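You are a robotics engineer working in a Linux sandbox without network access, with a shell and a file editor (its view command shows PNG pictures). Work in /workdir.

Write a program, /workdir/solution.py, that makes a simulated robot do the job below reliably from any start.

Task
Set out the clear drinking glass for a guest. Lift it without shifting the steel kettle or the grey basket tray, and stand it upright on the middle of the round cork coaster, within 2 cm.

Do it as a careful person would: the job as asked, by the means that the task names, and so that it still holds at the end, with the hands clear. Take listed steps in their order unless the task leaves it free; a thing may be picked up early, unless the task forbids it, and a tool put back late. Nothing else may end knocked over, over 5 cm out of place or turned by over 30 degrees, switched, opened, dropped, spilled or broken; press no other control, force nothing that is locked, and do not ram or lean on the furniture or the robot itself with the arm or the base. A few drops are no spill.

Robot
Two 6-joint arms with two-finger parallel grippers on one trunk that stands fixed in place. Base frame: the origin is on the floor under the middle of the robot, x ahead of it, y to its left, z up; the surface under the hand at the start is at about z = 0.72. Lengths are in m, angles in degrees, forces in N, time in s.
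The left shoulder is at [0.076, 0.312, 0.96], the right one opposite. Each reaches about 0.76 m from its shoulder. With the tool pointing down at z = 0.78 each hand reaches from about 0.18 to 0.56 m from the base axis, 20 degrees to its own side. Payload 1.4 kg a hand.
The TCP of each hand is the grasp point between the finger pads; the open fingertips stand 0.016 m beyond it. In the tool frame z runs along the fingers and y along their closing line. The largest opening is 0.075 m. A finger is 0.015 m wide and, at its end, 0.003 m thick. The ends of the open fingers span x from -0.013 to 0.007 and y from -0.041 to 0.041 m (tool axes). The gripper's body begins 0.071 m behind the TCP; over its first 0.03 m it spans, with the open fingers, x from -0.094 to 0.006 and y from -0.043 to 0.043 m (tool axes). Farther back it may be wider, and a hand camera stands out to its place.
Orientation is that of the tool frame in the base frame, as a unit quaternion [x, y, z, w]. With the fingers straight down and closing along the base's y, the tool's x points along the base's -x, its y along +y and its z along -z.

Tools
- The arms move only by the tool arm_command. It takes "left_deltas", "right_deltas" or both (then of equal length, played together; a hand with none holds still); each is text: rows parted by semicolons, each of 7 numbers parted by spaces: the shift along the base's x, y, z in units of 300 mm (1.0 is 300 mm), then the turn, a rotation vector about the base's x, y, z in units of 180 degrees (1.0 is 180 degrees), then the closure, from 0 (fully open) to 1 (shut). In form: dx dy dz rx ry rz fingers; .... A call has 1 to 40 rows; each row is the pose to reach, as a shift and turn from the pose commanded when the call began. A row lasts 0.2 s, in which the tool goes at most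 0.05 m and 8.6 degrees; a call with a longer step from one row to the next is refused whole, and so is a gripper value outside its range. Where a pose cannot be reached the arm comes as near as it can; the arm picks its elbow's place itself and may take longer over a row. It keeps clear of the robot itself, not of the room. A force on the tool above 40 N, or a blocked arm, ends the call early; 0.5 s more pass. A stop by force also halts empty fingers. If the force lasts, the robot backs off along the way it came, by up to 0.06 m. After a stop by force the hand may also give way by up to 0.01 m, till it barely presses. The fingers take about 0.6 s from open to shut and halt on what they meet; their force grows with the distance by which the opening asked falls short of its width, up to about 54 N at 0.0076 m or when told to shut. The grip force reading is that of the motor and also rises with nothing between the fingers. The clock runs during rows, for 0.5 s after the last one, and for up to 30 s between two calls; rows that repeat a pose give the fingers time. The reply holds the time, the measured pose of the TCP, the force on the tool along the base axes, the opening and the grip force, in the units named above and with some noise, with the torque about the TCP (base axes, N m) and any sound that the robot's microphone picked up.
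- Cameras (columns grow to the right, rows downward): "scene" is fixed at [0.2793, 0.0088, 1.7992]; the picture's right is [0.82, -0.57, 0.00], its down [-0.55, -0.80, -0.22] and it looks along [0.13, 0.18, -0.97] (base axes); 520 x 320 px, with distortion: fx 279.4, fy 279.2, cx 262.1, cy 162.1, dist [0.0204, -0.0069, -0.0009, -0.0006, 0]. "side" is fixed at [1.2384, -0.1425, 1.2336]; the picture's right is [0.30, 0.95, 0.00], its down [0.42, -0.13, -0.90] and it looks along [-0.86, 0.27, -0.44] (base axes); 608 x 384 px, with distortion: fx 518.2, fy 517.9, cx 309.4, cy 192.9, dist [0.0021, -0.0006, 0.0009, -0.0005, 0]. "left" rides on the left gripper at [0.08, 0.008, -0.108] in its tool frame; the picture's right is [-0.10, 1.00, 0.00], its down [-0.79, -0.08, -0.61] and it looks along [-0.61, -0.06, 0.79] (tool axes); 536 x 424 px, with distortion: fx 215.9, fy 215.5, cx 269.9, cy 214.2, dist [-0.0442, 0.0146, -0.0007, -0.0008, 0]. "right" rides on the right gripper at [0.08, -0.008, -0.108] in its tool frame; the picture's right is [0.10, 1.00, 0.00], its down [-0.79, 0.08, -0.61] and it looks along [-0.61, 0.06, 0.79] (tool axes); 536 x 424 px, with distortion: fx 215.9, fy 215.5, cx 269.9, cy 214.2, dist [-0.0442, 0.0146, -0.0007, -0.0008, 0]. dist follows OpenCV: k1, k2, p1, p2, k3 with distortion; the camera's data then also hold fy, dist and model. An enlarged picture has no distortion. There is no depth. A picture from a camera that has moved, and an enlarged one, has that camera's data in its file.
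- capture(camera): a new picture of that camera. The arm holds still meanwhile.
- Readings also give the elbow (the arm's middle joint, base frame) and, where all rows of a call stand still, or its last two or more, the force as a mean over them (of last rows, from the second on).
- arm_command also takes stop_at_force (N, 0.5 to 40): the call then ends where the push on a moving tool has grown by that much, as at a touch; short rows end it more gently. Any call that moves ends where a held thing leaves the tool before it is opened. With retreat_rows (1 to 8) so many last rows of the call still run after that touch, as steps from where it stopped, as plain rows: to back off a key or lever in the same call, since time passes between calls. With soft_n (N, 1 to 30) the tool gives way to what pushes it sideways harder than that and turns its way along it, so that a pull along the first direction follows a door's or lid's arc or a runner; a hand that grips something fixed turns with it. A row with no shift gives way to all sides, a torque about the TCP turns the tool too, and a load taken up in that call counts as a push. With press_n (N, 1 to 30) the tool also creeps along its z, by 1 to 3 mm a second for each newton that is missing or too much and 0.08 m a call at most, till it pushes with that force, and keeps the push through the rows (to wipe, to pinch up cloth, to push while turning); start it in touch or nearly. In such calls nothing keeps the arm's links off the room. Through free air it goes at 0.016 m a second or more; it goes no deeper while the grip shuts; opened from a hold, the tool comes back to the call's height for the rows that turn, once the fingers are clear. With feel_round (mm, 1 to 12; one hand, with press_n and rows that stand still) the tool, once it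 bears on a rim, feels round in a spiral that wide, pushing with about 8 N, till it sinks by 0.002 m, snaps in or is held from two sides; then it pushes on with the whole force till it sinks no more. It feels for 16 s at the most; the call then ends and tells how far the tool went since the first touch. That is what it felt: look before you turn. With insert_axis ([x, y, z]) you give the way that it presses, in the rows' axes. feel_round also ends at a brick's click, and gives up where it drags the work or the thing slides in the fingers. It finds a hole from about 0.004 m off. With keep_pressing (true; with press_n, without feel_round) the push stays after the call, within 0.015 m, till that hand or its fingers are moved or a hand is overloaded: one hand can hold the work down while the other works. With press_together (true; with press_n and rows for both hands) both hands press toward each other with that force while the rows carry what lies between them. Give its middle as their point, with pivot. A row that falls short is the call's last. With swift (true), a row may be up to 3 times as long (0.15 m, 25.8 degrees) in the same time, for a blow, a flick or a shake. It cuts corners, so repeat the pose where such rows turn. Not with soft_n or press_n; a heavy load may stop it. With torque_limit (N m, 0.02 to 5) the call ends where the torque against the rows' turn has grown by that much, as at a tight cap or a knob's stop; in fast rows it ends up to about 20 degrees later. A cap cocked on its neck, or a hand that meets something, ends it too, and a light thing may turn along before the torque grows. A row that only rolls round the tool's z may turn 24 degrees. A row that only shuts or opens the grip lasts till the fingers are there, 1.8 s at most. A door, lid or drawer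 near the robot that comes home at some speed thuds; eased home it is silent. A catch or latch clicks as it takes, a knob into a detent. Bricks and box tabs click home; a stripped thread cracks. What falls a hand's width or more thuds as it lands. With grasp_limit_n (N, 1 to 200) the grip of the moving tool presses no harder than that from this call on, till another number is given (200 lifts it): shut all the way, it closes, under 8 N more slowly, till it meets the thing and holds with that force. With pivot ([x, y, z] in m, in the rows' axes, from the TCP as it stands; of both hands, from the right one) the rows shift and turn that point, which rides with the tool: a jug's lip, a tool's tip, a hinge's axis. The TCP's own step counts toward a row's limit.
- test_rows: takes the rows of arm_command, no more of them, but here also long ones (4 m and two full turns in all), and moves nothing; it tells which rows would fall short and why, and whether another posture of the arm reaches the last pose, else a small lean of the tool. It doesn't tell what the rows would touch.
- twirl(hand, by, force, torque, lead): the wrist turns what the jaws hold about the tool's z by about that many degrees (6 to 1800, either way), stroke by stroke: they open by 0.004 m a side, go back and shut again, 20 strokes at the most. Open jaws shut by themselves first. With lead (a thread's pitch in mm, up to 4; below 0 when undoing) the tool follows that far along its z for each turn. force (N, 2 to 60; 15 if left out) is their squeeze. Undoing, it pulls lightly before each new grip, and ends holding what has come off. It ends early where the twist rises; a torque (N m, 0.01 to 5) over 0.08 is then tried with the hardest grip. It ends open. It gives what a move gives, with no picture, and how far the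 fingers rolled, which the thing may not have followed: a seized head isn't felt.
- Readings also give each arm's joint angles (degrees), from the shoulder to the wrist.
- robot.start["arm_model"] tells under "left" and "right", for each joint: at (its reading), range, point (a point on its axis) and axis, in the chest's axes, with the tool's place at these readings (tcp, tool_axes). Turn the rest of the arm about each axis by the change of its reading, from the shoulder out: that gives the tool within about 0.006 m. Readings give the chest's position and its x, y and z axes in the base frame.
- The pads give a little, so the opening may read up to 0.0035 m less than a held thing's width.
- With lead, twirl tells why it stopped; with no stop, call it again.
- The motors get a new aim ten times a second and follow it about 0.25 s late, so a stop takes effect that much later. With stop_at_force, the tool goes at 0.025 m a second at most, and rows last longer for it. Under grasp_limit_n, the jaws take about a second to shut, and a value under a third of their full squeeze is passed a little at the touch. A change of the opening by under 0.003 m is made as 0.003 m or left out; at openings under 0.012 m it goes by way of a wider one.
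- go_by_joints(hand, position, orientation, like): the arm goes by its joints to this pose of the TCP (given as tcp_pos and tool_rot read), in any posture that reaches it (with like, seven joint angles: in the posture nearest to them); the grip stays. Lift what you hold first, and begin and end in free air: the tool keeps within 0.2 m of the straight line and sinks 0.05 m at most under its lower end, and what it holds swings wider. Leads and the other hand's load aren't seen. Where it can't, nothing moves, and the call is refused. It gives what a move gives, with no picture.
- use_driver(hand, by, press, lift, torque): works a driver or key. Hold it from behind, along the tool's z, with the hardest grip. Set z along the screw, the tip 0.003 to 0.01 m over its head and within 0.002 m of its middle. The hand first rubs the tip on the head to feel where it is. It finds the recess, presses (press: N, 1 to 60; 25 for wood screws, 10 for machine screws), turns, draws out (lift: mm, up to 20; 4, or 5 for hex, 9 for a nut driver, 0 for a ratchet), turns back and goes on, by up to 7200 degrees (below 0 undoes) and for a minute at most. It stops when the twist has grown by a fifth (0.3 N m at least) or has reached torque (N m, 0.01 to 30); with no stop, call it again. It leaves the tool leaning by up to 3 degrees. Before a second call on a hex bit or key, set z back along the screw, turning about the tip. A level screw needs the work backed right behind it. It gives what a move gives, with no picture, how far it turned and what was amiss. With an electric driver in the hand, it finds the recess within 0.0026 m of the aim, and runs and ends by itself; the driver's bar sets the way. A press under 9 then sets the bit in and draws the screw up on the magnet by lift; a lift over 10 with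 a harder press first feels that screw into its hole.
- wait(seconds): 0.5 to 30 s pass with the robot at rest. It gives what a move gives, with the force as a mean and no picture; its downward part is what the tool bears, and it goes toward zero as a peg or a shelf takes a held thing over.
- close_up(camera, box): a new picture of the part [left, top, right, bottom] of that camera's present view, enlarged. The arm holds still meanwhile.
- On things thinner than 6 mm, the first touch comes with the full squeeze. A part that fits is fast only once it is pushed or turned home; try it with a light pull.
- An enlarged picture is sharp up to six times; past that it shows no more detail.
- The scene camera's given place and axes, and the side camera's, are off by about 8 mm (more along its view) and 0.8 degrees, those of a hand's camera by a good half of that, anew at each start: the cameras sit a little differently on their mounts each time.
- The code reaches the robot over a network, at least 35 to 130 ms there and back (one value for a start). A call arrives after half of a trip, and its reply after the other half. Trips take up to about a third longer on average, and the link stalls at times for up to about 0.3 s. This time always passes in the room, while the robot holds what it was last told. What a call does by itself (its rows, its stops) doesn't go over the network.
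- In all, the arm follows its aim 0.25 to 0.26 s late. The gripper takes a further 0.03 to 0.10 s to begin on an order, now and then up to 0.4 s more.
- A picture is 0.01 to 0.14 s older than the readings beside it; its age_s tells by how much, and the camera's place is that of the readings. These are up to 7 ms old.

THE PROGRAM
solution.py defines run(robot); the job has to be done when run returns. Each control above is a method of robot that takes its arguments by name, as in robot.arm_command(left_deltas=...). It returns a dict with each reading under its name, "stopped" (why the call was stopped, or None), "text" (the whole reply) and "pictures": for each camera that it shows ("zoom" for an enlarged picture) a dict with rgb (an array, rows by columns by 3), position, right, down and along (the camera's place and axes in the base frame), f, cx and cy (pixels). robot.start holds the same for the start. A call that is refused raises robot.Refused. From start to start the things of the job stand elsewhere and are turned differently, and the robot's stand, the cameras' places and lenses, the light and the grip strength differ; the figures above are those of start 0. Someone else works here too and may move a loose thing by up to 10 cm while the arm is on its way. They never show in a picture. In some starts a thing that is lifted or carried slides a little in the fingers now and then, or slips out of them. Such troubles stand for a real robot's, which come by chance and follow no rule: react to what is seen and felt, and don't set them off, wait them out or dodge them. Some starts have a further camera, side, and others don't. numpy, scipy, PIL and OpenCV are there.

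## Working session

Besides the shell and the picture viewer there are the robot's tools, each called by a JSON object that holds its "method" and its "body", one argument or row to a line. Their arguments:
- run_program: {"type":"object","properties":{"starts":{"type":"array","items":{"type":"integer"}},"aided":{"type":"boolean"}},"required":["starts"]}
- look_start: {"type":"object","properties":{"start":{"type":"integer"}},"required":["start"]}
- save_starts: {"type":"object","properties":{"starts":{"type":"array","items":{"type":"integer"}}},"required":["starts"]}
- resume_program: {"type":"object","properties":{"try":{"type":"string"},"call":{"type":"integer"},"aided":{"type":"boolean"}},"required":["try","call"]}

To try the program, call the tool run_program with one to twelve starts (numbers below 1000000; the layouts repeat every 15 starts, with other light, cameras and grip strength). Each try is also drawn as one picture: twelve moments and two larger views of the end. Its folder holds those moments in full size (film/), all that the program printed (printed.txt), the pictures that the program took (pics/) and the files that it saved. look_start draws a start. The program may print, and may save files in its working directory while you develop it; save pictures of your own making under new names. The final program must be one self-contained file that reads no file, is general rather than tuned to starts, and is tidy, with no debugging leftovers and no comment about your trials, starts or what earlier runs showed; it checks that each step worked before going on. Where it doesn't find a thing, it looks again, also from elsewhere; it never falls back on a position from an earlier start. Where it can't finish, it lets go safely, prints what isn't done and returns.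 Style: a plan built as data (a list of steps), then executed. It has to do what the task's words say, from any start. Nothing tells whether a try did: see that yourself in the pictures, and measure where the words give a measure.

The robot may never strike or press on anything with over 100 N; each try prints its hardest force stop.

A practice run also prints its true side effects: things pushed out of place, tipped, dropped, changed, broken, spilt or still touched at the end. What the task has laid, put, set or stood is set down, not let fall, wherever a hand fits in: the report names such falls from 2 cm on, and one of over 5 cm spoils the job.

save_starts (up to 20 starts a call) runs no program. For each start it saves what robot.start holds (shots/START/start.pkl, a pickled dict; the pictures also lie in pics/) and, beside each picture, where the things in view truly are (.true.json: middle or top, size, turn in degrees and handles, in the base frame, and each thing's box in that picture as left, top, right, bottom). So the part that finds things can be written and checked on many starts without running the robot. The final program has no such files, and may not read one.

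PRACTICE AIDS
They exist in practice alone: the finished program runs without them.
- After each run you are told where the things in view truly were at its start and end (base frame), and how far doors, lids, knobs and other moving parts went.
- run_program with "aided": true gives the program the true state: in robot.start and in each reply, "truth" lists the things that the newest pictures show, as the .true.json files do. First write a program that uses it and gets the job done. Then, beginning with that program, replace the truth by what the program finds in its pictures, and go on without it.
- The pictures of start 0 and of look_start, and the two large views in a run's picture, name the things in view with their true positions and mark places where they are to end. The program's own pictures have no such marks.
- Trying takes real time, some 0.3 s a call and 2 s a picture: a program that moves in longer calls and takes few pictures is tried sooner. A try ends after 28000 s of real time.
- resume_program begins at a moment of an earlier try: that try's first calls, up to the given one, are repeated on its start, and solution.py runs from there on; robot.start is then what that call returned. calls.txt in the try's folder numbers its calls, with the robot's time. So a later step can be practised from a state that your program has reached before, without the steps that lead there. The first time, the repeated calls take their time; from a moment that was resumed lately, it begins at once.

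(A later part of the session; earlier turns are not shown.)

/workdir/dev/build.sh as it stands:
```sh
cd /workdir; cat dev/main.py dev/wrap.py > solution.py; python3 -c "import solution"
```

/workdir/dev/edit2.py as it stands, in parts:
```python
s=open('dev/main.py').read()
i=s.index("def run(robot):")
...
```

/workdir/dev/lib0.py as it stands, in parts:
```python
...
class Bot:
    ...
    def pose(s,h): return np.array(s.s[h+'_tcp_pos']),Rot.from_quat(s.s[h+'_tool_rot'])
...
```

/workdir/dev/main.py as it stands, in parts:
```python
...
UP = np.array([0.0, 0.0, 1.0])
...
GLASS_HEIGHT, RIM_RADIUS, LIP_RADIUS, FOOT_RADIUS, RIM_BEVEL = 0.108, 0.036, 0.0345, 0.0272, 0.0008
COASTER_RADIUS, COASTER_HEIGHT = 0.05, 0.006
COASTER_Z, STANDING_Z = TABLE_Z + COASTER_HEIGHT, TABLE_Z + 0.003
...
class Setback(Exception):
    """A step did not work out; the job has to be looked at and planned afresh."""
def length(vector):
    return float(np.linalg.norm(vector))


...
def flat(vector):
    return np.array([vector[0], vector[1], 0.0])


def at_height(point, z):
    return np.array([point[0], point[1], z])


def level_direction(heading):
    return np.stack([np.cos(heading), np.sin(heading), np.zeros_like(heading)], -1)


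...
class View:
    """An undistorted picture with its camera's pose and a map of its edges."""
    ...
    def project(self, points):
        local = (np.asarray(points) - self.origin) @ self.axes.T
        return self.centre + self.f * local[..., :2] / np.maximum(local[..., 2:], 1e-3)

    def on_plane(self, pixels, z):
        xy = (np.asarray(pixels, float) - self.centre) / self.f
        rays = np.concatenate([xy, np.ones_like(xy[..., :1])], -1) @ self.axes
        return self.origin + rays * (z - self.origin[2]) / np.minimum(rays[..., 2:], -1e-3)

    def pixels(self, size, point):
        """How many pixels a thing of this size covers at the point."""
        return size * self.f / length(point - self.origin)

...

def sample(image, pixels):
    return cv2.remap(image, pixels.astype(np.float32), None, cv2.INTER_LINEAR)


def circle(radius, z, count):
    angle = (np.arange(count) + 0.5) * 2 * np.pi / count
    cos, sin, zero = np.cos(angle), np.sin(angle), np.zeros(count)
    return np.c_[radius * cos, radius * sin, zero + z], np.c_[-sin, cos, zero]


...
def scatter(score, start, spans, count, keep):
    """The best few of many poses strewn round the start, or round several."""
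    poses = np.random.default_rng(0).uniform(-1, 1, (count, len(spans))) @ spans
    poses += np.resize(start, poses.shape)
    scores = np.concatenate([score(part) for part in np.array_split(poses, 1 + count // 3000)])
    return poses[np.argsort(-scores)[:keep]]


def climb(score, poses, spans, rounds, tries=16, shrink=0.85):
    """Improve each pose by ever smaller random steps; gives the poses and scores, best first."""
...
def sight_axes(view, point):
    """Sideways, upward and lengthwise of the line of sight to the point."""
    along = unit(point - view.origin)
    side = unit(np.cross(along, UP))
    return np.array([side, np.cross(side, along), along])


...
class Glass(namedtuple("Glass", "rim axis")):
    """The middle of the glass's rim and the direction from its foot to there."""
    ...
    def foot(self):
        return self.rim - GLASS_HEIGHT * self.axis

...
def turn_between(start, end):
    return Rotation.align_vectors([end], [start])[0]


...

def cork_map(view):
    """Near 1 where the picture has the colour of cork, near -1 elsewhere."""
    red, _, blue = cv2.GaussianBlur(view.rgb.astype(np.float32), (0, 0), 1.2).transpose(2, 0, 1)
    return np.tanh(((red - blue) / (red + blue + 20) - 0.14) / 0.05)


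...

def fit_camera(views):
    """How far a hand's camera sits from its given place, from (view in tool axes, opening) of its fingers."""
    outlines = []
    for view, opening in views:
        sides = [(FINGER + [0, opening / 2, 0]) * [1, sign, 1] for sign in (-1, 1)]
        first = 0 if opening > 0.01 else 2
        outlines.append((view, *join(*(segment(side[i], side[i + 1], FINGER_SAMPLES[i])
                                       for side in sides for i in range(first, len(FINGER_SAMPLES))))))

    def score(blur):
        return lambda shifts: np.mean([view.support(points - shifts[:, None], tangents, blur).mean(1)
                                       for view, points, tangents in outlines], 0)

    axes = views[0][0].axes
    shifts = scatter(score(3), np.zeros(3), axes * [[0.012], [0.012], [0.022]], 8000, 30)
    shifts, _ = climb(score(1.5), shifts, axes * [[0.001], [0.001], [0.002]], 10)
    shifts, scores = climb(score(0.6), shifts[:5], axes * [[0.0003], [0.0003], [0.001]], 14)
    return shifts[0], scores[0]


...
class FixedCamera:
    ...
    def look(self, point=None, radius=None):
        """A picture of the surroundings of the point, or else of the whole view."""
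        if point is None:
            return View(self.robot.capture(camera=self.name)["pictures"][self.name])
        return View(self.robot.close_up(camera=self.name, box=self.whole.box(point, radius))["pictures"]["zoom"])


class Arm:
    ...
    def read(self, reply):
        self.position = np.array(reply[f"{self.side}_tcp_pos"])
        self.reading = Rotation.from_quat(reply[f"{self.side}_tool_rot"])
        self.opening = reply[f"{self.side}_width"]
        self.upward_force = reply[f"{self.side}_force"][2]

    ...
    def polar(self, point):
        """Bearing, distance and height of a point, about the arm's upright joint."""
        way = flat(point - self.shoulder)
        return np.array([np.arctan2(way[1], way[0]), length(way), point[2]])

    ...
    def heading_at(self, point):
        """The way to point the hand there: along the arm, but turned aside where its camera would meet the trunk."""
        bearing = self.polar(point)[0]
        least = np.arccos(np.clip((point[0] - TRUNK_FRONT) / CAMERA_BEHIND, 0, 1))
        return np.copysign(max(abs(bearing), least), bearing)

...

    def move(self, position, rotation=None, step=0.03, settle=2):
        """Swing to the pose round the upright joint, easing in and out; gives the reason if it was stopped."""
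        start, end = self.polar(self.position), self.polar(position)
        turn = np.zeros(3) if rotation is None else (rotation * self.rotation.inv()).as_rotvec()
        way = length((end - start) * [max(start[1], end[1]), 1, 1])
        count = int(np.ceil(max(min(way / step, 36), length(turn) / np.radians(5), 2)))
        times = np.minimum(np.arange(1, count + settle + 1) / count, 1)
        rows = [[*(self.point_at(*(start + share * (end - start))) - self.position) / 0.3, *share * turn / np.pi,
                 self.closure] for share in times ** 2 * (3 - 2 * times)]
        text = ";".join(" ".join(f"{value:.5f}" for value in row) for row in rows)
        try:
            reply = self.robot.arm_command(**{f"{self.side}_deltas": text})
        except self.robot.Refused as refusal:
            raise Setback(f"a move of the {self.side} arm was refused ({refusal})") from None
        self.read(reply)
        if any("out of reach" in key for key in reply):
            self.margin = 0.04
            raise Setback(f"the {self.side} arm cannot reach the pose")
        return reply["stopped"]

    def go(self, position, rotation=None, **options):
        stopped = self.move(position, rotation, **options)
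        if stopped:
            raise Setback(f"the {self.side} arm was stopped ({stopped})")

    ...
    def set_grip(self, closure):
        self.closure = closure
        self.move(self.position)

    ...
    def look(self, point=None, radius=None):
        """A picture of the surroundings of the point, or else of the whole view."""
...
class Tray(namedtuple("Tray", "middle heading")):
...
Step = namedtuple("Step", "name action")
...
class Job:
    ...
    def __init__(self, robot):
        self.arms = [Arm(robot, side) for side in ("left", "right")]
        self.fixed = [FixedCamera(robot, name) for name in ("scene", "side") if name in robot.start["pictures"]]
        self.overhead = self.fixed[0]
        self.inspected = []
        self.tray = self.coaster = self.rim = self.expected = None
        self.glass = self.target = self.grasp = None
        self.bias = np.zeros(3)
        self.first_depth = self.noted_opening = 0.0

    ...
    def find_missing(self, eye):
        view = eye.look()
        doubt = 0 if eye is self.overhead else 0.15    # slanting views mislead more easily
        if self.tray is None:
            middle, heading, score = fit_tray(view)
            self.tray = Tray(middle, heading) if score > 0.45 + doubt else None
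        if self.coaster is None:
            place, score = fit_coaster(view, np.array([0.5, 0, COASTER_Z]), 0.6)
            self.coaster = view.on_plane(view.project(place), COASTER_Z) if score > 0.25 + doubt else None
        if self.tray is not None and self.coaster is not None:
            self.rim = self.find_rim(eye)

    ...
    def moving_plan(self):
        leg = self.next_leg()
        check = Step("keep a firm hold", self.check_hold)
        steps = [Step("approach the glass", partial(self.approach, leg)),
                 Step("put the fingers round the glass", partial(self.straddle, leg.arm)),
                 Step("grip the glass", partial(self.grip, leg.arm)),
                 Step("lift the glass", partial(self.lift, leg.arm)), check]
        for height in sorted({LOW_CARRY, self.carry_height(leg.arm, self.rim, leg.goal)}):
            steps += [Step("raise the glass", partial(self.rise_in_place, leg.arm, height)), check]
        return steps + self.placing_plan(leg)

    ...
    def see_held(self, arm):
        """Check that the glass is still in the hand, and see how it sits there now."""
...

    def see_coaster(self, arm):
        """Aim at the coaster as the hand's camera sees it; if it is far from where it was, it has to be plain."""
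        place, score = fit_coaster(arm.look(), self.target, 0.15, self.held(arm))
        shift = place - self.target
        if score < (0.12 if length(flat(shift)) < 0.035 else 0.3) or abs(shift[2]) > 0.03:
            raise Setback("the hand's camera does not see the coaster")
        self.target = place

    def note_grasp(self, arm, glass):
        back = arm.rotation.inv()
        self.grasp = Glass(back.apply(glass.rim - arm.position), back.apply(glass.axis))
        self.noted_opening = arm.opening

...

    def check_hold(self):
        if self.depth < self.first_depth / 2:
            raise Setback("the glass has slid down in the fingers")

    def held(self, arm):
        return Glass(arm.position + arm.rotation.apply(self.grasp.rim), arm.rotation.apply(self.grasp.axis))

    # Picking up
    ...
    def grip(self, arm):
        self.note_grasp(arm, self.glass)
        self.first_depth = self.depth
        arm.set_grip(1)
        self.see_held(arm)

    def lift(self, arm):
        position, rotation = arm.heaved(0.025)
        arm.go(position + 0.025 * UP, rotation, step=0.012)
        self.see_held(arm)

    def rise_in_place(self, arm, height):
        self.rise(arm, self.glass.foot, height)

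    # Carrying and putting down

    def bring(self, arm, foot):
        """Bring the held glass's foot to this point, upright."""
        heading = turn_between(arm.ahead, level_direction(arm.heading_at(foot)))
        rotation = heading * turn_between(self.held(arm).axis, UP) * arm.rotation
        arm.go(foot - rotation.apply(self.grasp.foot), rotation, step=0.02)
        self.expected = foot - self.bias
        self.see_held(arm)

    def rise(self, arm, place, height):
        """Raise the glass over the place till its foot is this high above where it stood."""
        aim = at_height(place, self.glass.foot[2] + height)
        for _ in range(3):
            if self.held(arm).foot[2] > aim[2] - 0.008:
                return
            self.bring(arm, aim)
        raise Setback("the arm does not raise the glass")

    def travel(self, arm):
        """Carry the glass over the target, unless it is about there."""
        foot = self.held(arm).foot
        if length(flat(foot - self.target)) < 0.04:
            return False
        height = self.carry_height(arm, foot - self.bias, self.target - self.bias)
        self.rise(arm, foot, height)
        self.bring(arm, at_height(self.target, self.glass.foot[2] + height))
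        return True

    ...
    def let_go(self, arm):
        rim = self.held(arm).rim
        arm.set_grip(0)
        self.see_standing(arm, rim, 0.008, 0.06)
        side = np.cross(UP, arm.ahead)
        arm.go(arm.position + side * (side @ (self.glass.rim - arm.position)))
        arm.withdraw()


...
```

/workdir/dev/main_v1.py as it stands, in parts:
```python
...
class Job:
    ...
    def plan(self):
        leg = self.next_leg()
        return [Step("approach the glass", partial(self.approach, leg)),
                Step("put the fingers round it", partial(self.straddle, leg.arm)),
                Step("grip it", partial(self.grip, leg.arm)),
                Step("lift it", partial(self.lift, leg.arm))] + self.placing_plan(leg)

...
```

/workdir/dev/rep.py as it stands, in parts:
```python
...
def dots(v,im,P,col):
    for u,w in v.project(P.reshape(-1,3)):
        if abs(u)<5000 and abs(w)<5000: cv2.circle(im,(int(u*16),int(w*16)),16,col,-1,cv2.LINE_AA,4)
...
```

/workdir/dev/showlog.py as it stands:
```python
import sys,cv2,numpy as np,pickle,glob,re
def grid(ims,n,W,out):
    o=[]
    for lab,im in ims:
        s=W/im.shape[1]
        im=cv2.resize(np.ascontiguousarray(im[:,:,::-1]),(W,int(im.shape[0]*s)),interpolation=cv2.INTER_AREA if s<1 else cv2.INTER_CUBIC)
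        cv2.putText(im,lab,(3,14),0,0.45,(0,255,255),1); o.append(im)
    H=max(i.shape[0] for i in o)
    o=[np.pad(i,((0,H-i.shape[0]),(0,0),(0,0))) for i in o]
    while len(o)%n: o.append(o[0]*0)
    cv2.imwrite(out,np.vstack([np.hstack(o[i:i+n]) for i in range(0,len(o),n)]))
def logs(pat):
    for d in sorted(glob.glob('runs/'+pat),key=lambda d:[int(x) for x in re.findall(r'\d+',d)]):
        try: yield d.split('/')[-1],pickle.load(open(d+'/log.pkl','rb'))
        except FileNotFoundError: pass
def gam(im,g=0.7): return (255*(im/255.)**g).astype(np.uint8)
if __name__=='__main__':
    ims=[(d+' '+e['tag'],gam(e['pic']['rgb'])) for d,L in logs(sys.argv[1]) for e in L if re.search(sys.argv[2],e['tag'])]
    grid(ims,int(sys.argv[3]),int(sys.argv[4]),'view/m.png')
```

```bash
cd /workdir; cat > dev/edit3.py <<'E'
s=open('dev/main.py').read()
i=s.index("def cork_map(view):"); j=s.index("def fit_camera(views):")
s=s[:i]+'''def warmth_map(view, glass):
    """How much warmer each pixel's colour is than most of the picture; NaN where the glass is in the way."""
    red, _, blue = cv2.GaussianBlur(view.rgb.astype(np.float32), (0, 0), 1.2).transpose(2, 0, 1)
    warmth = (red - blue) / (red + blue + 20)
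    warmth -= np.median(warmth)
    if glass is not None:
        turn = turn_between(UP, glass.axis)
        hull = np.r_[turn.apply(circle(RIM_RADIUS + 0.003, 0, 24)[0]) + glass.rim,
                     turn.apply(circle(FOOT_RADIUS + 0.005, -0.002, 24)[0]) + glass.foot]
        cv2.fillConvexPoly(warmth, cv2.convexHull(view.project(hull).astype(np.int32)), np.nan)
    return warmth


def fit_coaster(view, guess, reach, glass=None):
    """The middle of the coaster's top within reach of the guess, and how well the visible part of its edge fits."""
    warmth = warmth_map(view, glass)
    outward = circle(1, 0, 48)[0]
    pixel = 1 / view.pixels(1, guess)
    near = outward @ (view.origin - guess) > COASTER_RADIUS
    edge = outward * (COASTER_RADIUS + pixel) - COASTER_HEIGHT * np.outer(near, UP)

    def fits(poses, gap):
        inside, outside = (sample(warmth, view.project(poses[:, None] + edge + outward * offset), np.nan)
                           for offset in np.array([-1, 1]) * (gap + pixel))
        return np.tanh((inside - outside.clip(0) - 0.03).clip(0) / 0.1)

    def score(gap):
        return lambda poses: np.nansum(fits(poses, gap), 1)

    poses = scatter(score(0.008), guess, np.diag([reach, reach, 0]), 2000 + int(8e4 * reach ** 2), 20)
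    sight = sight_axes(view, poses[0])
    poses, _ = climb(score(0.004), poses, sight * [[0.004], [0.004], [0.008]], 10)
    poses, _ = climb(score(0.0005), poses[:5], sight * [[0.001], [0.001], [0.004]], 12)
    best = fits(poses[:1], 0.004)
    return poses[0], np.nansum(best) / max(np.isfinite(best).sum(), best.size / 3)


'''+s[j:]
s=s.replace('''def sample(image, pixels):
    return cv2.remap(image, pixels.astype(np.float32), None, cv2.INTER_LINEAR)''','''def sample(image, pixels, beyond=0):
    return cv2.remap(image, pixels.astype(np.float32), None, cv2.INTER_LINEAR, borderValue=beyond)''')
open('dev/main.py','w').write(s)
E
python3 dev/edit3.py
cat > dev/t20.py <<'E'
import sys,pickle,collections; sys.path.insert(0,'dev')
from main import *
from multiprocessing import Pool
D=pickle.load(open('dev/coasters.pkl','rb'))
def f(x):
    d,cam,wh,a,o=x
    v=View(a[0]); g=Glass(*a[3]) if len(a)>3 else None
    p,s=fit_coaster(v,a[1],a[2],g)
    # false: paint the coaster out
    v2=View(a[0]); m=np.zeros(v.rgb.shape[:2],np.uint8)
    cv2.fillConvexPoly(m,cv2.convexHull(v.project(circle(.06,0,32)[0]+p).astype(np.int32)),1)
    ring=cv2.dilate(m,np.ones((9,9)))-m
    if ring.sum(): v2.rgb[m>0]=np.median(v2.rgb[ring>0],0)
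    p2,s2=fit_coaster(v2,a[1],a[2],g)
    q=v.on_plane(v.project(p),o[0][2])
    return d,cam,'near' if a[2]<.05 else 'line' if a[2]<.2 else 'wide',s,s2,o[1],1000*length(flat((q if cam=='scene' else p)-o[0])),1000*(p[2]-o[0][2])
if __name__=='__main__':
    R=Pool(2).map(f,D); G=collections.defaultdict(list)
    for r in R: G[r[1:3]].append(r)
    for k,v in G.items():
        A=np.array([r[3:] for r in v]); print(k,len(A))
        for i,n in enumerate(['new','false','old','shift','dz']): print('  ',n,np.percentile(A[:,i],[0,5,50,95,100]).round(2))
        print('  low',[(r[0],round(r[3],2),round(r[5],2)) for r in sorted(v,key=lambda r:r[3])[:8]])
        print('  shifted',[(r[0],round(r[6],1),round(r[7],1)) for r in sorted(v,key=lambda r:-r[6])[:8]])
E
OMP_NUM_THREADS=1 python3 dev/t20.py 2>&1 | sed 's/np.float[0-9]*//g'
```

```text
('scene', 'wide') 135
   new [0.53 0.65 0.8  0.92 0.94]
   false [0.06 0.1  0.23 0.38 0.56]
   old [0.34 0.36 0.72 0.89 0.92]
   shift [0.06 0.14 0.8  2.12 7.06]
   dz [-56.28 -32.    32.7   95.34 101.88]
  low [('012_start1', (0.53), (0.52)), ('013_start100', (0.58), (0.62)), ('012_start6', (0.61), (0.55)), ('018_start202', (0.61), (0.54)), ('013_start102', (0.62), (0.53)), ('018_start200', (0.62), (0.45)), ('013_start111', (0.65), (0.63)), ('018_start205', (0.65), (0.6))]
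  shifted [('012_start1', 7.1, (-56.3)), ('018_start204', 4.4, (24.7)), ('018_start202', 3.7, (-18.5)), ('016_start137', 3.1, (32.3)), ('018_start205', 2.5, (-20.4)), ('013_start107', 2.5, (51.5)), ('013_start102', 2.3, (17.2)), ('018_start204', 2.0, (42.0))]
('hand', 'line') 148
   new [0.01 0.73 0.9  0.95 0.96]
   false [0.01 0.05 0.13 0.24 0.35]
   old [0.   0.06 0.35 0.5  0.56]
   shift [  0.17   0.26   1.18   5.55 144.09]
   dz [-26.52  -3.4    0.26   9.97  16.78]
  low [('018_start206', (0.01), (0.0)), ('015_start121', (0.37), (0.12)), ('015_start121', (0.37), (0.14)), ('015_start121', (0.46), (0.16)), ('012_start6', (0.54), (0.18)), ('014_start113', (0.55), (0.18)), ('016_start121', (0.63), (0.22)), ('014_start113', (0.72), (0.21))]
  shifted [('015_start121', 144.1, (-26.5)), ('015_start121', 102.6, (16.8)), ('018_start206', 93.4, (13.3)), ('012_start6', 8.1, (9.9)), ('018_start206', 5.9, (10.5)), ('018_start206', 5.8, (10.8)), ('018_start208', 5.7, (-5.6)), ('018_start206', 5.6, (10.0))]
('scene', 'near') 44
   new [0.83 0.86 0.92 0.97 0.98]
   false [0.   0.   0.   0.03 0.05]
   old [0.5  0.52 0.59 0.67 0.72]
   shift [0.02 0.09 0.32 0.72 0.88]
   dz [-17.63 -13.66   4.38  13.28  14.18]
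  low [('013_start100', (0.83), (0.6)), ('013_start111', (0.86), (0.56)), ('016_start111', (0.86), (0.56)), ('013_start109', (0.87), (0.53)), ('018_start202', (0.88), (0.57)), ('013_start106', (0.88), (0.59)), ('013_start101', (0.88), (0.53)), ('012_start6', (0.88), (0.56))]
  shifted [('018_start203', 0.9, (13.9)), ('012_start10', 0.9, (-17.6)), ('018_start204', 0.7, (7.1)), ('018_start204', 0.7, (5.4)), ('016_start121', 0.6, (-9.9)), ('013_start109', 0.6, (13.3)), ('013_start107', 0.5, (14.2)), ('012_start13', 0.5, (13.1))]
('hand', 'wide') 24
   new [0.35 0.36 0.84 0.88 0.89]
   false [0.27 0.29 0.35 0.36 0.36]
   old [0.29 0.29 0.71 0.75 0.76]
   shift [  3.04   3.42   8.45 115.28 120.19]
   dz [-26.29 -21.91   4.05  25.35  26.97]
  low [('015_start121', (0.35), (0.29)), ('015_start121', (0.35), (0.29)), ('015_start121', (0.36), (0.29)), ('015_start137', (0.75), (0.63)), ('015_start111', (0.79), (0.57)), ('015_start137', (0.8), (0.68)), ('015_start137', (0.81), (0.67)), ('015_start137', (0.81), (0.69))]
  shifted [('015_start121', 120.2, (-26.3)), ('015_start121', 116.3, (-22.6)), ('015_start121', 109.3, (-17.8)), ('015_start111', 38.2, (27.0)), ('015_start111', 36.3, (25.6)), ('017_start111', 34.3, (24.2)), ('017_start111', 32.2, (23.2)), ('015_start111', 31.3, (22.5))]
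('hand', 'near') 1
   new [0.96 0.96 0.96 0.96 0.96]
   false [0. 0. 0. 0. 0.]
   old [0.64 0.64 0.64 0.64 0.64]
   shift [2.35 2.35 2.35 2.35 2.35]
   dz [-2.23 -2.23 -2.23 -2.23 -2.23]
  low [('015_start111', (0.96), (0.64))]
  shifted [('015_start111', 2.4, (-2.2))]
('side', 'wide') 2
   new [0.55 0.55 0.55 0.55 0.55]
   false [0.31 0.31 0.31 0.32 0.32]
   old [0.21 0.21 0.21 0.21 0.21]
   shift [18.49 18.92 22.76 26.6  27.02]
   dz [ 8.63  8.76  9.93 11.09 11.22]
  low [('017_start111', (0.55), (0.21)), ('017_start111', (0.55), (0.21))]
  shifted [('017_start111', 27.0, (11.2)), ('017_start111', 18.5, (8.6))]
```

```bash
cd /workdir; cat > dev/t21.py <<'E'
import sys,pickle,collections; sys.path.insert(0,'dev')
from main import *
from rep import dots
from showlog import grid
from multiprocessing import Pool
D=[x for x in pickle.load(open('dev/coasters.pkl','rb')) if x[1]=='scene' and x[3][2]>.2]
def f(x):
    d,cam,wh,a,o=x
    v=View(a[0]); p,s=fit_coaster(v,a[1],a[2])
    v2=View(a[0]); m=np.zeros(v.rgb.shape[:2],np.uint8)
    cv2.fillConvexPoly(m,cv2.convexHull(v.project(circle(.06,0,32)[0]+o[0]).astype(np.int32)),1)
    ring=cv2.dilate(m,np.ones((9,9)))-m
    v2.rgb=v2.rgb.copy(); v2.rgb[m>0]=np.median(v2.rgb[ring>0],0)
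    p2,s2=fit_coaster(v2,a[1],a[2])
    im=v.rgb.copy(); dots(v,im,circle(.05,0,32)[0]+p,(0,0,255)); dots(v,im,circle(.05,0,32)[0]+p2,(255,0,0))
    return s2-s,f'{d} {s:.2f} {s2:.2f}',im
if __name__=='__main__':
    R=sorted(Pool(2).map(f,D),key=lambda r:-r[0]); grid([r[1:] for r in R[:6]],3,520,'view/m.png')
E
OMP_NUM_THREADS=1 python3 dev/t21.py
```

```text
(no output)
```

View /workdir/view/m.png

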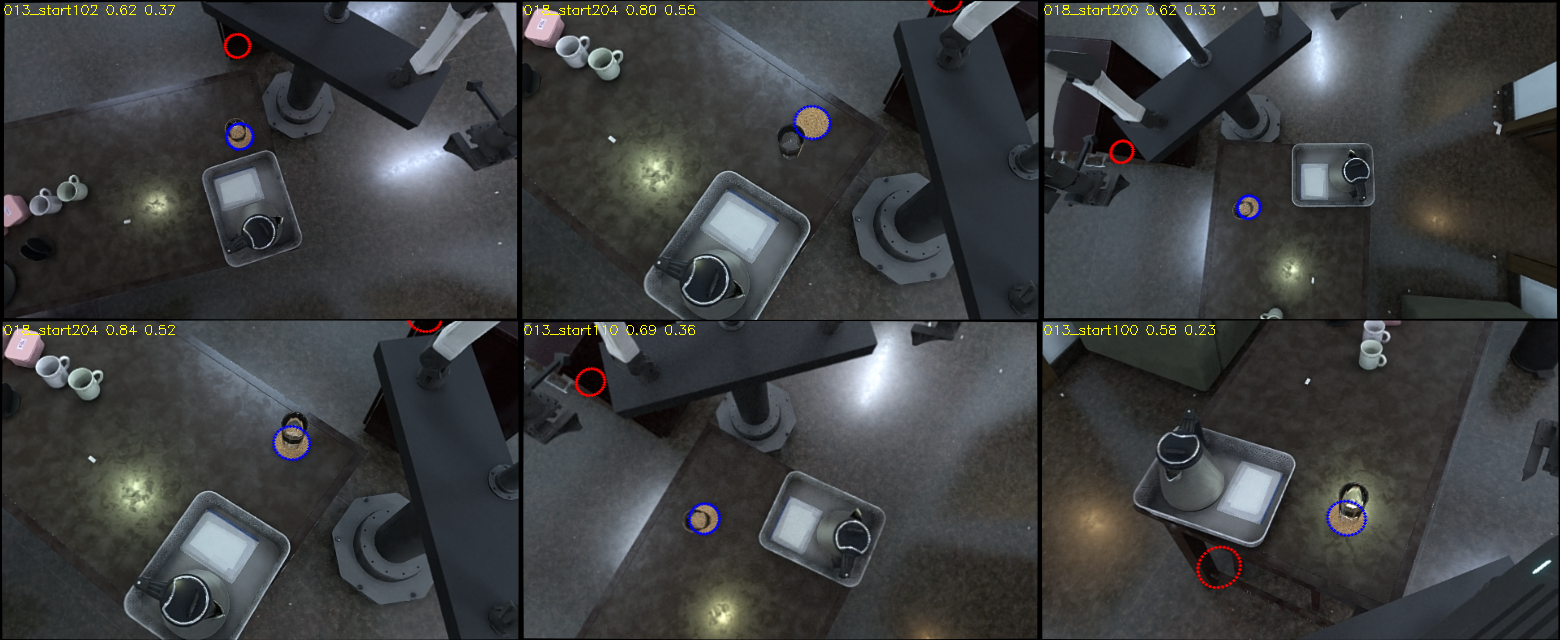

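```bash
cd /workdir; sed -i 's/(red + blue + 20)/(red + blue + 70)/; s/outside.clip(0) - 0.03).clip(0) \/ 0.1)/outside.clip(0) - 0.03).clip(0) \/ 0.08)/' dev/main.py; OMP_NUM_THREADS=1 python3 dev/t20.py 2>&1 | sed 's/np.float[0-9]*//g' | grep -v shifted | cut -c1-260
```

```text
('scene', 'wide') 135
   new [0.53 0.64 0.81 0.92 0.95]
   false [0.03 0.04 0.12 0.21 0.33]
   old [0.34 0.36 0.72 0.89 0.92]
   shift [0.04 0.17 0.78 2.03 5.67]
   dz [-70.93 -54.05  14.37  82.68  88.49]
  low [('012_start1', (0.53), (0.52)), ('013_start100', (0.57), (0.62)), ('018_start200', (0.6), (0.45)), ('012_start6', (0.6), (0.55)), ('016_start137', (0.61), (0.48)), ('013_start102', (0.61), (0.53)), ('018_start202', (0.62), (0.54)), ('013_start104', (0.6
('hand', 'line') 148
   new [0.   0.74 0.92 0.96 0.97]
   false [0.01 0.02 0.08 0.2  0.46]
   old [0.   0.06 0.35 0.5  0.56]
   shift [ 0.13  0.55  1.79  5.31 21.71]
   dz [-8.94 -4.91 -0.93  7.6  10.13]
  low [('018_start206', (0.0), (0.0)), ('015_start121', (0.21), (0.12)), ('015_start121', (0.24), (0.16)), ('015_start121', (0.28), (0.14)), ('014_start113', (0.55), (0.18)), ('012_start6', (0.57), (0.18)), ('016_start121', (0.65), (0.22)), ('014_start113', (0
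('scene', 'near') 44
   new [0.85 0.89 0.94 0.97 0.98]
   false [0. 0. 0. 0. 0.]
   old [0.5  0.52 0.59 0.67 0.72]
   shift [0.04 0.09 0.36 0.69 0.86]
   dz [-22.29 -18.01  -0.98   9.99  11.72]
  low [('013_start100', (0.85), (0.6)), ('013_start101', (0.89), (0.53)), ('013_start109', (0.89), (0.53)), ('018_start202', (0.9), (0.57)), ('018_start207', (0.9), (0.57)), ('013_start111', (0.91), (0.56)), ('013_start106', (0.91), (0.59)), ('016_start111', (
('hand', 'wide') 24
   new [0.21 0.27 0.84 0.88 0.88]
   false [0.17 0.18 0.21 0.24 0.26]
   old [0.29 0.29 0.71 0.75 0.76]
   shift [  2.04   2.25  14.95 380.56 444.18]
   dz [-6.85 -6.   -1.26 20.86 24.35]
  low [('015_start121', (0.21), (0.29)), ('015_start121', (0.26), (0.29)), ('015_start121', (0.32), (0.29)), ('015_start137', (0.75), (0.63)), ('015_start111', (0.75), (0.57)), ('015_start137', (0.79), (0.68)), ('015_start137', (0.8), (0.67)), ('015_start137',
('hand', 'near') 1
   new [0.94 0.94 0.94 0.94 0.94]
   false [0. 0. 0. 0. 0.]
   old [0.64 0.64 0.64 0.64 0.64]
   shift [4.82 4.82 4.82 4.82 4.82]
   dz [-3.71 -3.71 -3.71 -3.71 -3.71]
  low [('015_start111', (0.94), (0.64))]
('side', 'wide') 2
   new [0.47 0.47 0.47 0.47 0.47]
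   false [0.17 0.17 0.17 0.17 0.17]
   old [0.21 0.21 0.21 0.21 0.21]
   shift [4.78 4.9  6.05 7.19 7.31]
   dz [3.51 3.57 4.12 4.67 4.73]
  low [('017_start111', (0.47), (0.21)), ('017_start111', (0.47), (0.21))]
```

```bash
cd /workdir; python3 - <<'E'
import pickle
L=pickle.load(open('runs/018_start211/log.pkl','rb'))
for e in L:
    if e['kind']=='arm_command' and e['n'] in(76,78): print(e['kw']); print(e['out']['text'][:1500]); print()
L=pickle.load(open('runs/014_start121/log.pkl','rb'))
for e in L:
    if e['kind']=='arm_command' and any('reach' in k for k in e['out']): print(e['n'],e['kw']); print(e['out']['text'][:900]); print()
st=pickle.load(open('shots/1/start.pkl','rb')); print(st['arm_model']['left'])
E
```

```text
{'left_deltas': '0.01346 -0.00320 0.03963 -0.00238 -0.00448 0.00270 1.00000;0.02692 -0.00638 0.07926 -0.00475 -0.00896 0.00539 1.00000;0.02692 -0.00638 0.07926 -0.00475 -0.00896 0.00539 1.00000;0.02692 -0.00638 0.07926 -0.00475 -0.00896 0.00539 1.00000'}
t: 104.5
left_tcp_pos: [0.6352, 0.0763, 0.8563]
left_tool_rot: [0.177, 0.917, -0.061, 0.353]
left_force: [0.4, -1.2, 0.6]
left_mean force: [-1.95, 0.79, -1.6]
left_ft_torque: [-0.01, -0.03, 0.0]
left_width: 0.0694
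left_grip_force: 53.3
left_joint angles: [21.4, 56.6, 0.0, 56.6, 24.9, 90.4, -0.7]
left_elbow: [0.284, 0.212, 1.1059]
right_tcp_pos: [0.2365, -0.4776, 1.0189]
right_tool_rot: [0.378, 0.91, -0.067, 0.16]
right_force: [1.1, -1.0, -0.7]
right_mean force: [0.95, -0.27, 0.29]
right_ft_torque: [-0.02, 0.02, -0.05]
right_width: 0.0749
right_grip_force: 0.0
right_joint angles: [-45.0, -12.9, 0.0, 107.0, 65.9, 90.1, 0.0]
right_elbow: [0.0321, -0.2721, 1.2171]
left joints allow a turn about the tool's z of: [120.0, -120.0]
chest position: [0.0001, 0.0001, 0.96]
chest axes: [[1.0, 0.0, 0.0], [0.0, 1.0, 0.0], [0.0, 0.0, 1.0]]

{'left_deltas': '-0.00017 -0.00031 0.02044 0.00486 0.01404 0.00046 1.00000;-0.00049 -0.00089 0.05840 0.01389 0.04011 0.00133 1.00000;-0.00066 -0.00120 0.07884 0.01875 0.05415 0.00179 1.00000;-0.00066 -0.00120 0.07884 0.01875 0.05415 0.00179 1.00000;-0.00066 -0.00120 0.07884 0.01875 0.05415 0.00179 1.00000'}
t: 107.1
left_tcp_pos: [0.6485, 0.0698, 0.915]
left_tool_rot: [0.177, 0.921, -0.06, 0.342]
left_force: [-3.2, 1.8, 0.1]
left_ft_torque: [-0.01, -0.08, 0.0]
left_width: 0.0
left_grip_force: 41.0
left_joint angles: [21.5, 69.6, 0.0, 17.1, 52.6, 90.5, -0.4]
left_elbow: [0.3089, 0.202, 1.052]
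left hand out of reach, approached as far as the arm can: row 3 (row 3: the arm is stretched; short by 0.007 m and 3.0 degrees)
right_tcp_pos: [0.2366, -0.4777, 1.0188]
right_tool_rot: [0.378, 0.909, -0.068, 0.16]
right_force: [0.2, 0.4, -0.7]
right_ft_torque: [0.03, -0.02, 0.0]
right_width: 0.0749
right_grip_force: 0.1
right_joint angles: [-45.0, -12.9, 0.0, 107.0, 65.9, 90.2, 0.1]
right_elbow: [0.0321, -0.2721, 1.2171]
left joints allow a turn about the tool's z of: [120.0, -120.0]
chest position: [0.0001, 0.0001, 0.96]
chest axes: [[1.0, 0.0, 0.0], [0.0, 1.0, 0.0], [0.0, 0.0, 1.0]]
stopped in row 4 (left hand): the held thing left the tool; the commanded pose is now the measured one

99 {'right_deltas': '-0.00376 -0.00563 0.00971 0.00071 0.00370 -0.00014 1.00000;-0.00754 -0.01125 0.01942 0.00141 0.00741 -0.00028 1.00000;-0.00754 -0.01125 0.01942 0.00141 0.00741 -0.00028 1.00000;-0.00754 -0.01125 0.01942 0.00141 0.00741 -0.00028 1.00000'}
t: 135.4
left_tcp_pos: [0.233, 0.4759, 1.0187]
left_tool_rot: [-0.382, 0.901, 0.078, 0.191]
left_force: [-1.9, -0.7, -1.0]
left_ft_torque: [-0.03, 0.02, 0.01]
left_width: 0.075
left_grip_force: 0.0
left_joint angles: [-45.6, -17.2, 0.0, 110.9, 62.5, 89.9, 0.4]
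left_elbow: [0.0191, 0.258, 1.2119]
right_tcp_pos: [0.6197, -0.2357, 0.8459]
right_tool_rot: [-0.055, 0.982, 0.009, 0.179]
right_force: [-3.1, 0.6, -1.4]
right_ft_torque: [0.0, -0.02, -0.03]
right_width: 0.069
right_grip_force: 52.8
right_joint angles: [6.6, 73.2, 0.0, 19.2, 67.0, 90.1, 0.0]
right_elbow: [0.331, -0.269, 1.0371]
right hand out of reach, approached as far as the arm can: row 2 (row 2: the arm can't take that pose from this posture; short by 0.004 m and 1.0 degrees)
right joints allow a turn about the tool's z of: [20.0, -20.0]
chest position: [0.0001, -0.0001, 0.9598]
chest axes: [[1.0, 0.0, 0.0], [0.0, 1.0, 0.0], [0

100 {'right_deltas': '0.00268 -0.00088 0.03530 0.00081 0.00240 0.00050 1.00000;0.00537 -0.00177 0.07061 0.00161 0.00480 0.00100 1.00000;0.00537 -0.00177 0.07061 0.00161 0.00480 0.00100 1.00000;0.00537 -0.00177 0.07061 0.00161 0.00480 0.00100 1.00000'}
t: 136.2
left_tcp_pos: [0.233, 0.4759, 1.0187]
left_tool_rot: [-0.382, 0.901, 0.078, 0.191]
left_force: [-1.0, -1.2, -1.6]
left_ft_torque: [0.02, 0.01, -0.01]
left_width: 0.075
left_grip_force: 0.0
left_joint angles: [-45.6, -17.2, 0.0, 110.9, 62.5, 89.9, 0.4]
left_elbow: [0.0189, 0.2588, 1.212]
right_tcp_pos: [0.6195, -0.2357, 0.8489]
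right_tool_rot: [-0.055, 0.982, 0.009, 0.18]
right_force: [1.4, 0.9, -3.1]
right_ft_torque: [-0.01, -0.1, -0.03]
right_width: 0.069
right_grip_force: 52.9
right_joint angles: [6.6, 73.2, 0.0, 18.5, 67.6, 90.1, 0.1]
right_elbow: [0.331, -0.269, 1.0358]
right hand out of reach, approached as far as the arm can: row 1 (row 1: the arm can't take that pose from this posture; short by 0.007 m and 0.0 degrees)
right joints allow a turn about the tool's z of: [20.0, -20.0]
chest position: [0.0001, -0.0001, 0.9598]
chest axes: [[1.0, 0.0, 0.0], [0.0, 1.0, 0.0], [0.

101 {'right_deltas': '0.00303 -0.00086 0.03030 0.00079 0.00271 0.00051 1.00000;0.00606 -0.00173 0.06061 0.00158 0.00543 0.00102 1.00000;0.00606 -0.00173 0.06061 0.00158 0.00543 0.00102 1.00000;0.00606 -0.00173 0.06061 0.00158 0.00543 0.00102 1.00000'}
t: 137.0
left_tcp_pos: [0.2331, 0.4759, 1.0187]
left_tool_rot: [-0.382, 0.901, 0.078, 0.191]
left_force: [-1.5, -1.0, -0.6]
left_ft_torque: [-0.02, 0.03, 0.0]
left_width: 0.075
left_grip_force: 0.1
left_joint angles: [-45.6, -17.2, 0.0, 110.9, 62.5, 89.9, 0.4]
left_elbow: [0.0189, 0.2588, 1.212]
right_tcp_pos: [0.6188, -0.2358, 0.8476]
right_tool_rot: [-0.056, 0.982, 0.009, 0.178]
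right_force: [2.1, 0.9, -1.5]
right_ft_torque: [0.0, -0.04, -0.04]
right_width: 0.069
right_grip_force: 53.5
right_joint angles: [6.6, 73.1, 0.0, 18.9, 67.5, 90.1, 0.1]
right_elbow: [0.331, -0.2688, 1.037]
right hand out of reach, approached as far as the arm can: row 1 (row 1: the arm can't take that pose from this posture; short by 0.007 m and 0.0 degrees)
right joints allow a turn about the tool's z of: [20.0, -20.0]
chest position: [0.0001, -0.0001, 0.9598]
chest axes: [[1.0, 0.0, 0.0], [0.0, 1.0, 0.0], [0.

{'at': [33.6, 19.95, 0.0, 85.81, 73.7, 89.57, 33.39], 'range': [[-148.0, 173.0], [-88.0, 118.0], [0.0, 0.0], [2.0, 175.0], [-88.0, 88.0], [2.0, 178.0], [-118.0, 118.0]], 'point': [[0.06, 0.3, -0.0409], [0.0766, 0.2889, 0.0], [0.0766, 0.2889, 0.0], [0.1517, 0.2391, 0.2482], [0.3616, 0.0996, 0.2394], [0.3951, 0.0773, 0.1657], [0.3624, 0.0988, 0.1301]], 'axis': [[0.0, 0.0, -1.0], [0.5534, 0.8329, 0.0], [0.0, 0.0, 0.0], [0.5534, 0.8329, 0.0], [0.5534, 0.8329, 0.0], [0.8329, -0.5534, 0.0095], [-0.0038, 0.0115, 0.9999]], 'slides': [False, False, False, False, False, False, False], 'tcp': [0.3189, 0.0974, -0.0011], 'tool_axes': [[-1.0, 0.0037, -0.0039], [0.0038, 0.9999, -0.0114], [0.0038, -0.0115, -0.9999]]}
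```

```bash
cd /workdir; cat > dev/t22.py <<'E'
import sys; sys.path.insert(0,'dev')
from main import *
from showlog import logs
R=[]
for g in sys.argv[1:]:
  for d,L in logs(g):
    z=[(e['out'][('left' if 'left_deltas' in e['kw'] else 'right')+'_joint angles'][3],e['where']) for e in L if e['kind']=='arm_command']
    if z: R.append((*min(z),d))
for r in sorted(R)[:22]: print(r,'spare %.0f'%(516*(1-np.cos(np.radians(r[0]/2)))))
E
python3 dev/t22.py '01[2-8]_*'
```

```text
(17.1, 'rise_in_place/rise/bring', '018_start211') spare 6
(18.5, 'carry/travel/rise/bring', '014_start121') spare 7
(24.6, 'line_up/travel/bring', '015_start121') spare 12
(38.8, 'rise_in_place/rise/bring', '014_start112') spare 29
(39.4, 'carry/travel/bring', '013_start102') spare 30
(40.9, 'rise_in_place/rise/bring', '013_start106') spare 33
(42.0, 'carry/travel/bring', '018_start203') spare 34
(42.7, 'carry/travel/bring', '013_start101') spare 35
(43.1, 'carry/travel/bring', '013_start100') spare 36
(47.2, 'carry/travel/bring', '014_start127') spare 43
(47.9, 'carry/travel/bring', '014_start116') spare 44
(47.9, 'carry/travel/bring', '018_start205') spare 44
(48.4, 'carry/travel/bring', '014_start113') spare 45
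(48.5, 'rise_in_place/rise/bring', '012_start1') spare 46
(49.3, 'carry/travel/bring', '014_start134') spare 47
(49.4, 'carry/travel/bring', '014_start114') spare 47
(49.7, 'carry/travel/bring', '012_start10') spare 48
(50.9, 'carry/travel/bring', '013_start110') spare 50
(51.0, 'carry/travel/bring', '013_start105') spare 50
(51.4, 'rise_in_place/rise/bring', '016_start137') spare 51
(51.6, 'carry/travel/bring', '018_start210') spare 51
(52.2, 'rise_in_place/rise/bring', '018_start202') spare 53
```

```bash
cd /workdir; cat > dev/edit4.py <<'E'
s=open('dev/main.py').read()
def rep(a,b):
    global s
    assert s.count(a)==1,(s.count(a),a)
    s=s.replace(a,b)
def between(a,b,new):
    global s
    i=s.index(a); j=s.index(b,i)
    s=s[:i]+new+s[j:]
rep('''    def move(self, position, rotation=None, step=0.03, settle=2):''','''    def strained(self, position, rotation):
        """Whether the arm would be all but straight in this pose."""
        _, distance, z = self.polar(position + (rotation * self.slack.inv()).apply(self.wrist))
        return np.hypot(distance - self.shoulder_out, z - self.shoulder[2]) > self.span - 0.03

    def move(self, position, rotation=None, step=0.03, settle=2):''')
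rep('''        doubt = 0 if eye is self.overhead else 0.15    # slanting views mislead more easily
''','')
rep('''Tray(middle, heading) if score > 0.45 + doubt else None''','''Tray(middle, heading) if score > (0.45 if eye is self.overhead else 0.6) else None''')
rep('''np.array([0.5, 0, COASTER_Z]), 0.6)''','''np.array([0.7, 0, COASTER_Z]), 0.6)''')
rep('''if score > 0.25 + doubt else None''','''if score > 0.4 else None''')
between("    def see_coaster(self, arm):","    def note_grasp",'''    def see_coaster(self, arm):
        """Aim at the coaster as the hand's camera sees it, if that is in view."""
        place, score = fit_coaster(arm.look(), self.target, 0.15, self.held(arm))
        if score > 0.5 and abs(place[2] - self.target[2]) < 0.03:
            self.target = place

''')
between("    def check_hold(self):","    def held(",'''    def check_hold(self):
        """Break off a lift in which the glass has slid far down, so that it is stood down and gripped anew."""
        if self.depth < self.least_depth:
            self.least_depth = -np.inf
            raise Setback("the glass has slid down in the fingers")

''')
rep("self.first_depth = self.noted_opening = 0.0","self.least_depth = self.noted_opening = 0.0")
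rep("self.first_depth = self.depth\n","self.least_depth = self.depth / 2\n")
rep('''        check = Step("keep a firm hold", self.check_hold)
''','')
rep('''partial(self.lift, leg.arm)), check]''','''partial(self.lift, leg.arm))]''')
rep('''            steps += [Step("raise the glass", partial(self.rise_in_place, leg.arm, height)), check]''',
'''            steps.append(Step("raise the glass", partial(self.rise, leg.arm, height)))''')
rep('''        arm.go(position + 0.025 * UP, rotation, step=0.012)
        self.see_held(arm)

    def rise_in_place(self, arm, height):
        self.rise(arm, self.glass.foot, height)
''','''        arm.go(position + 0.025 * UP, rotation, step=0.012)
        self.see_held(arm)
        self.check_hold()
''')
between("    def bring(self, arm, foot):","    def travel(",'''    def bring(self, arm, foot):
        """Bring the held glass's foot to this point, as nearly upright as the arm's reach allows."""
        heading = turn_between(arm.ahead, level_direction(arm.heading_at(foot)))
        righting = turn_between(self.held(arm).axis, UP).as_rotvec()
        for share in np.linspace(1, 0, 5):
            rotation = heading * Rotation.from_rotvec(share * righting) * arm.rotation
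            position = foot - rotation.apply(self.grasp.foot)
            if not arm.strained(position, rotation):
                break
        arm.go(position, rotation, step=0.02)
        self.expected = foot - self.bias
        self.see_held(arm)

    def rise(self, arm, height, place=None):
        """Raise the glass, over the place or else where it stood, till its foot is this high above the table."""
        aim = at_height(self.glass.foot if place is None else place, self.glass.foot[2] + height)
        for _ in range(3):
            if self.held(arm).foot[2] > aim[2] - 0.008:
                return
            self.bring(arm, aim)
            self.check_hold()
        if self.held(arm).foot[2] < aim[2] - 0.02:
            raise Setback("the arm does not raise the glass")

''')
rep("self.rise(arm, foot, height)","self.rise(arm, height, foot)")
rep('''        rim = self.held(arm).rim
        arm.set_grip(0)''','''        rim = self.held(arm).foot + GLASS_HEIGHT * UP
        arm.set_grip(0)''')
open('dev/main.py','w').write(s)
E
python3 dev/edit4.py; sh dev/build.sh
```

```text
(no output)
```

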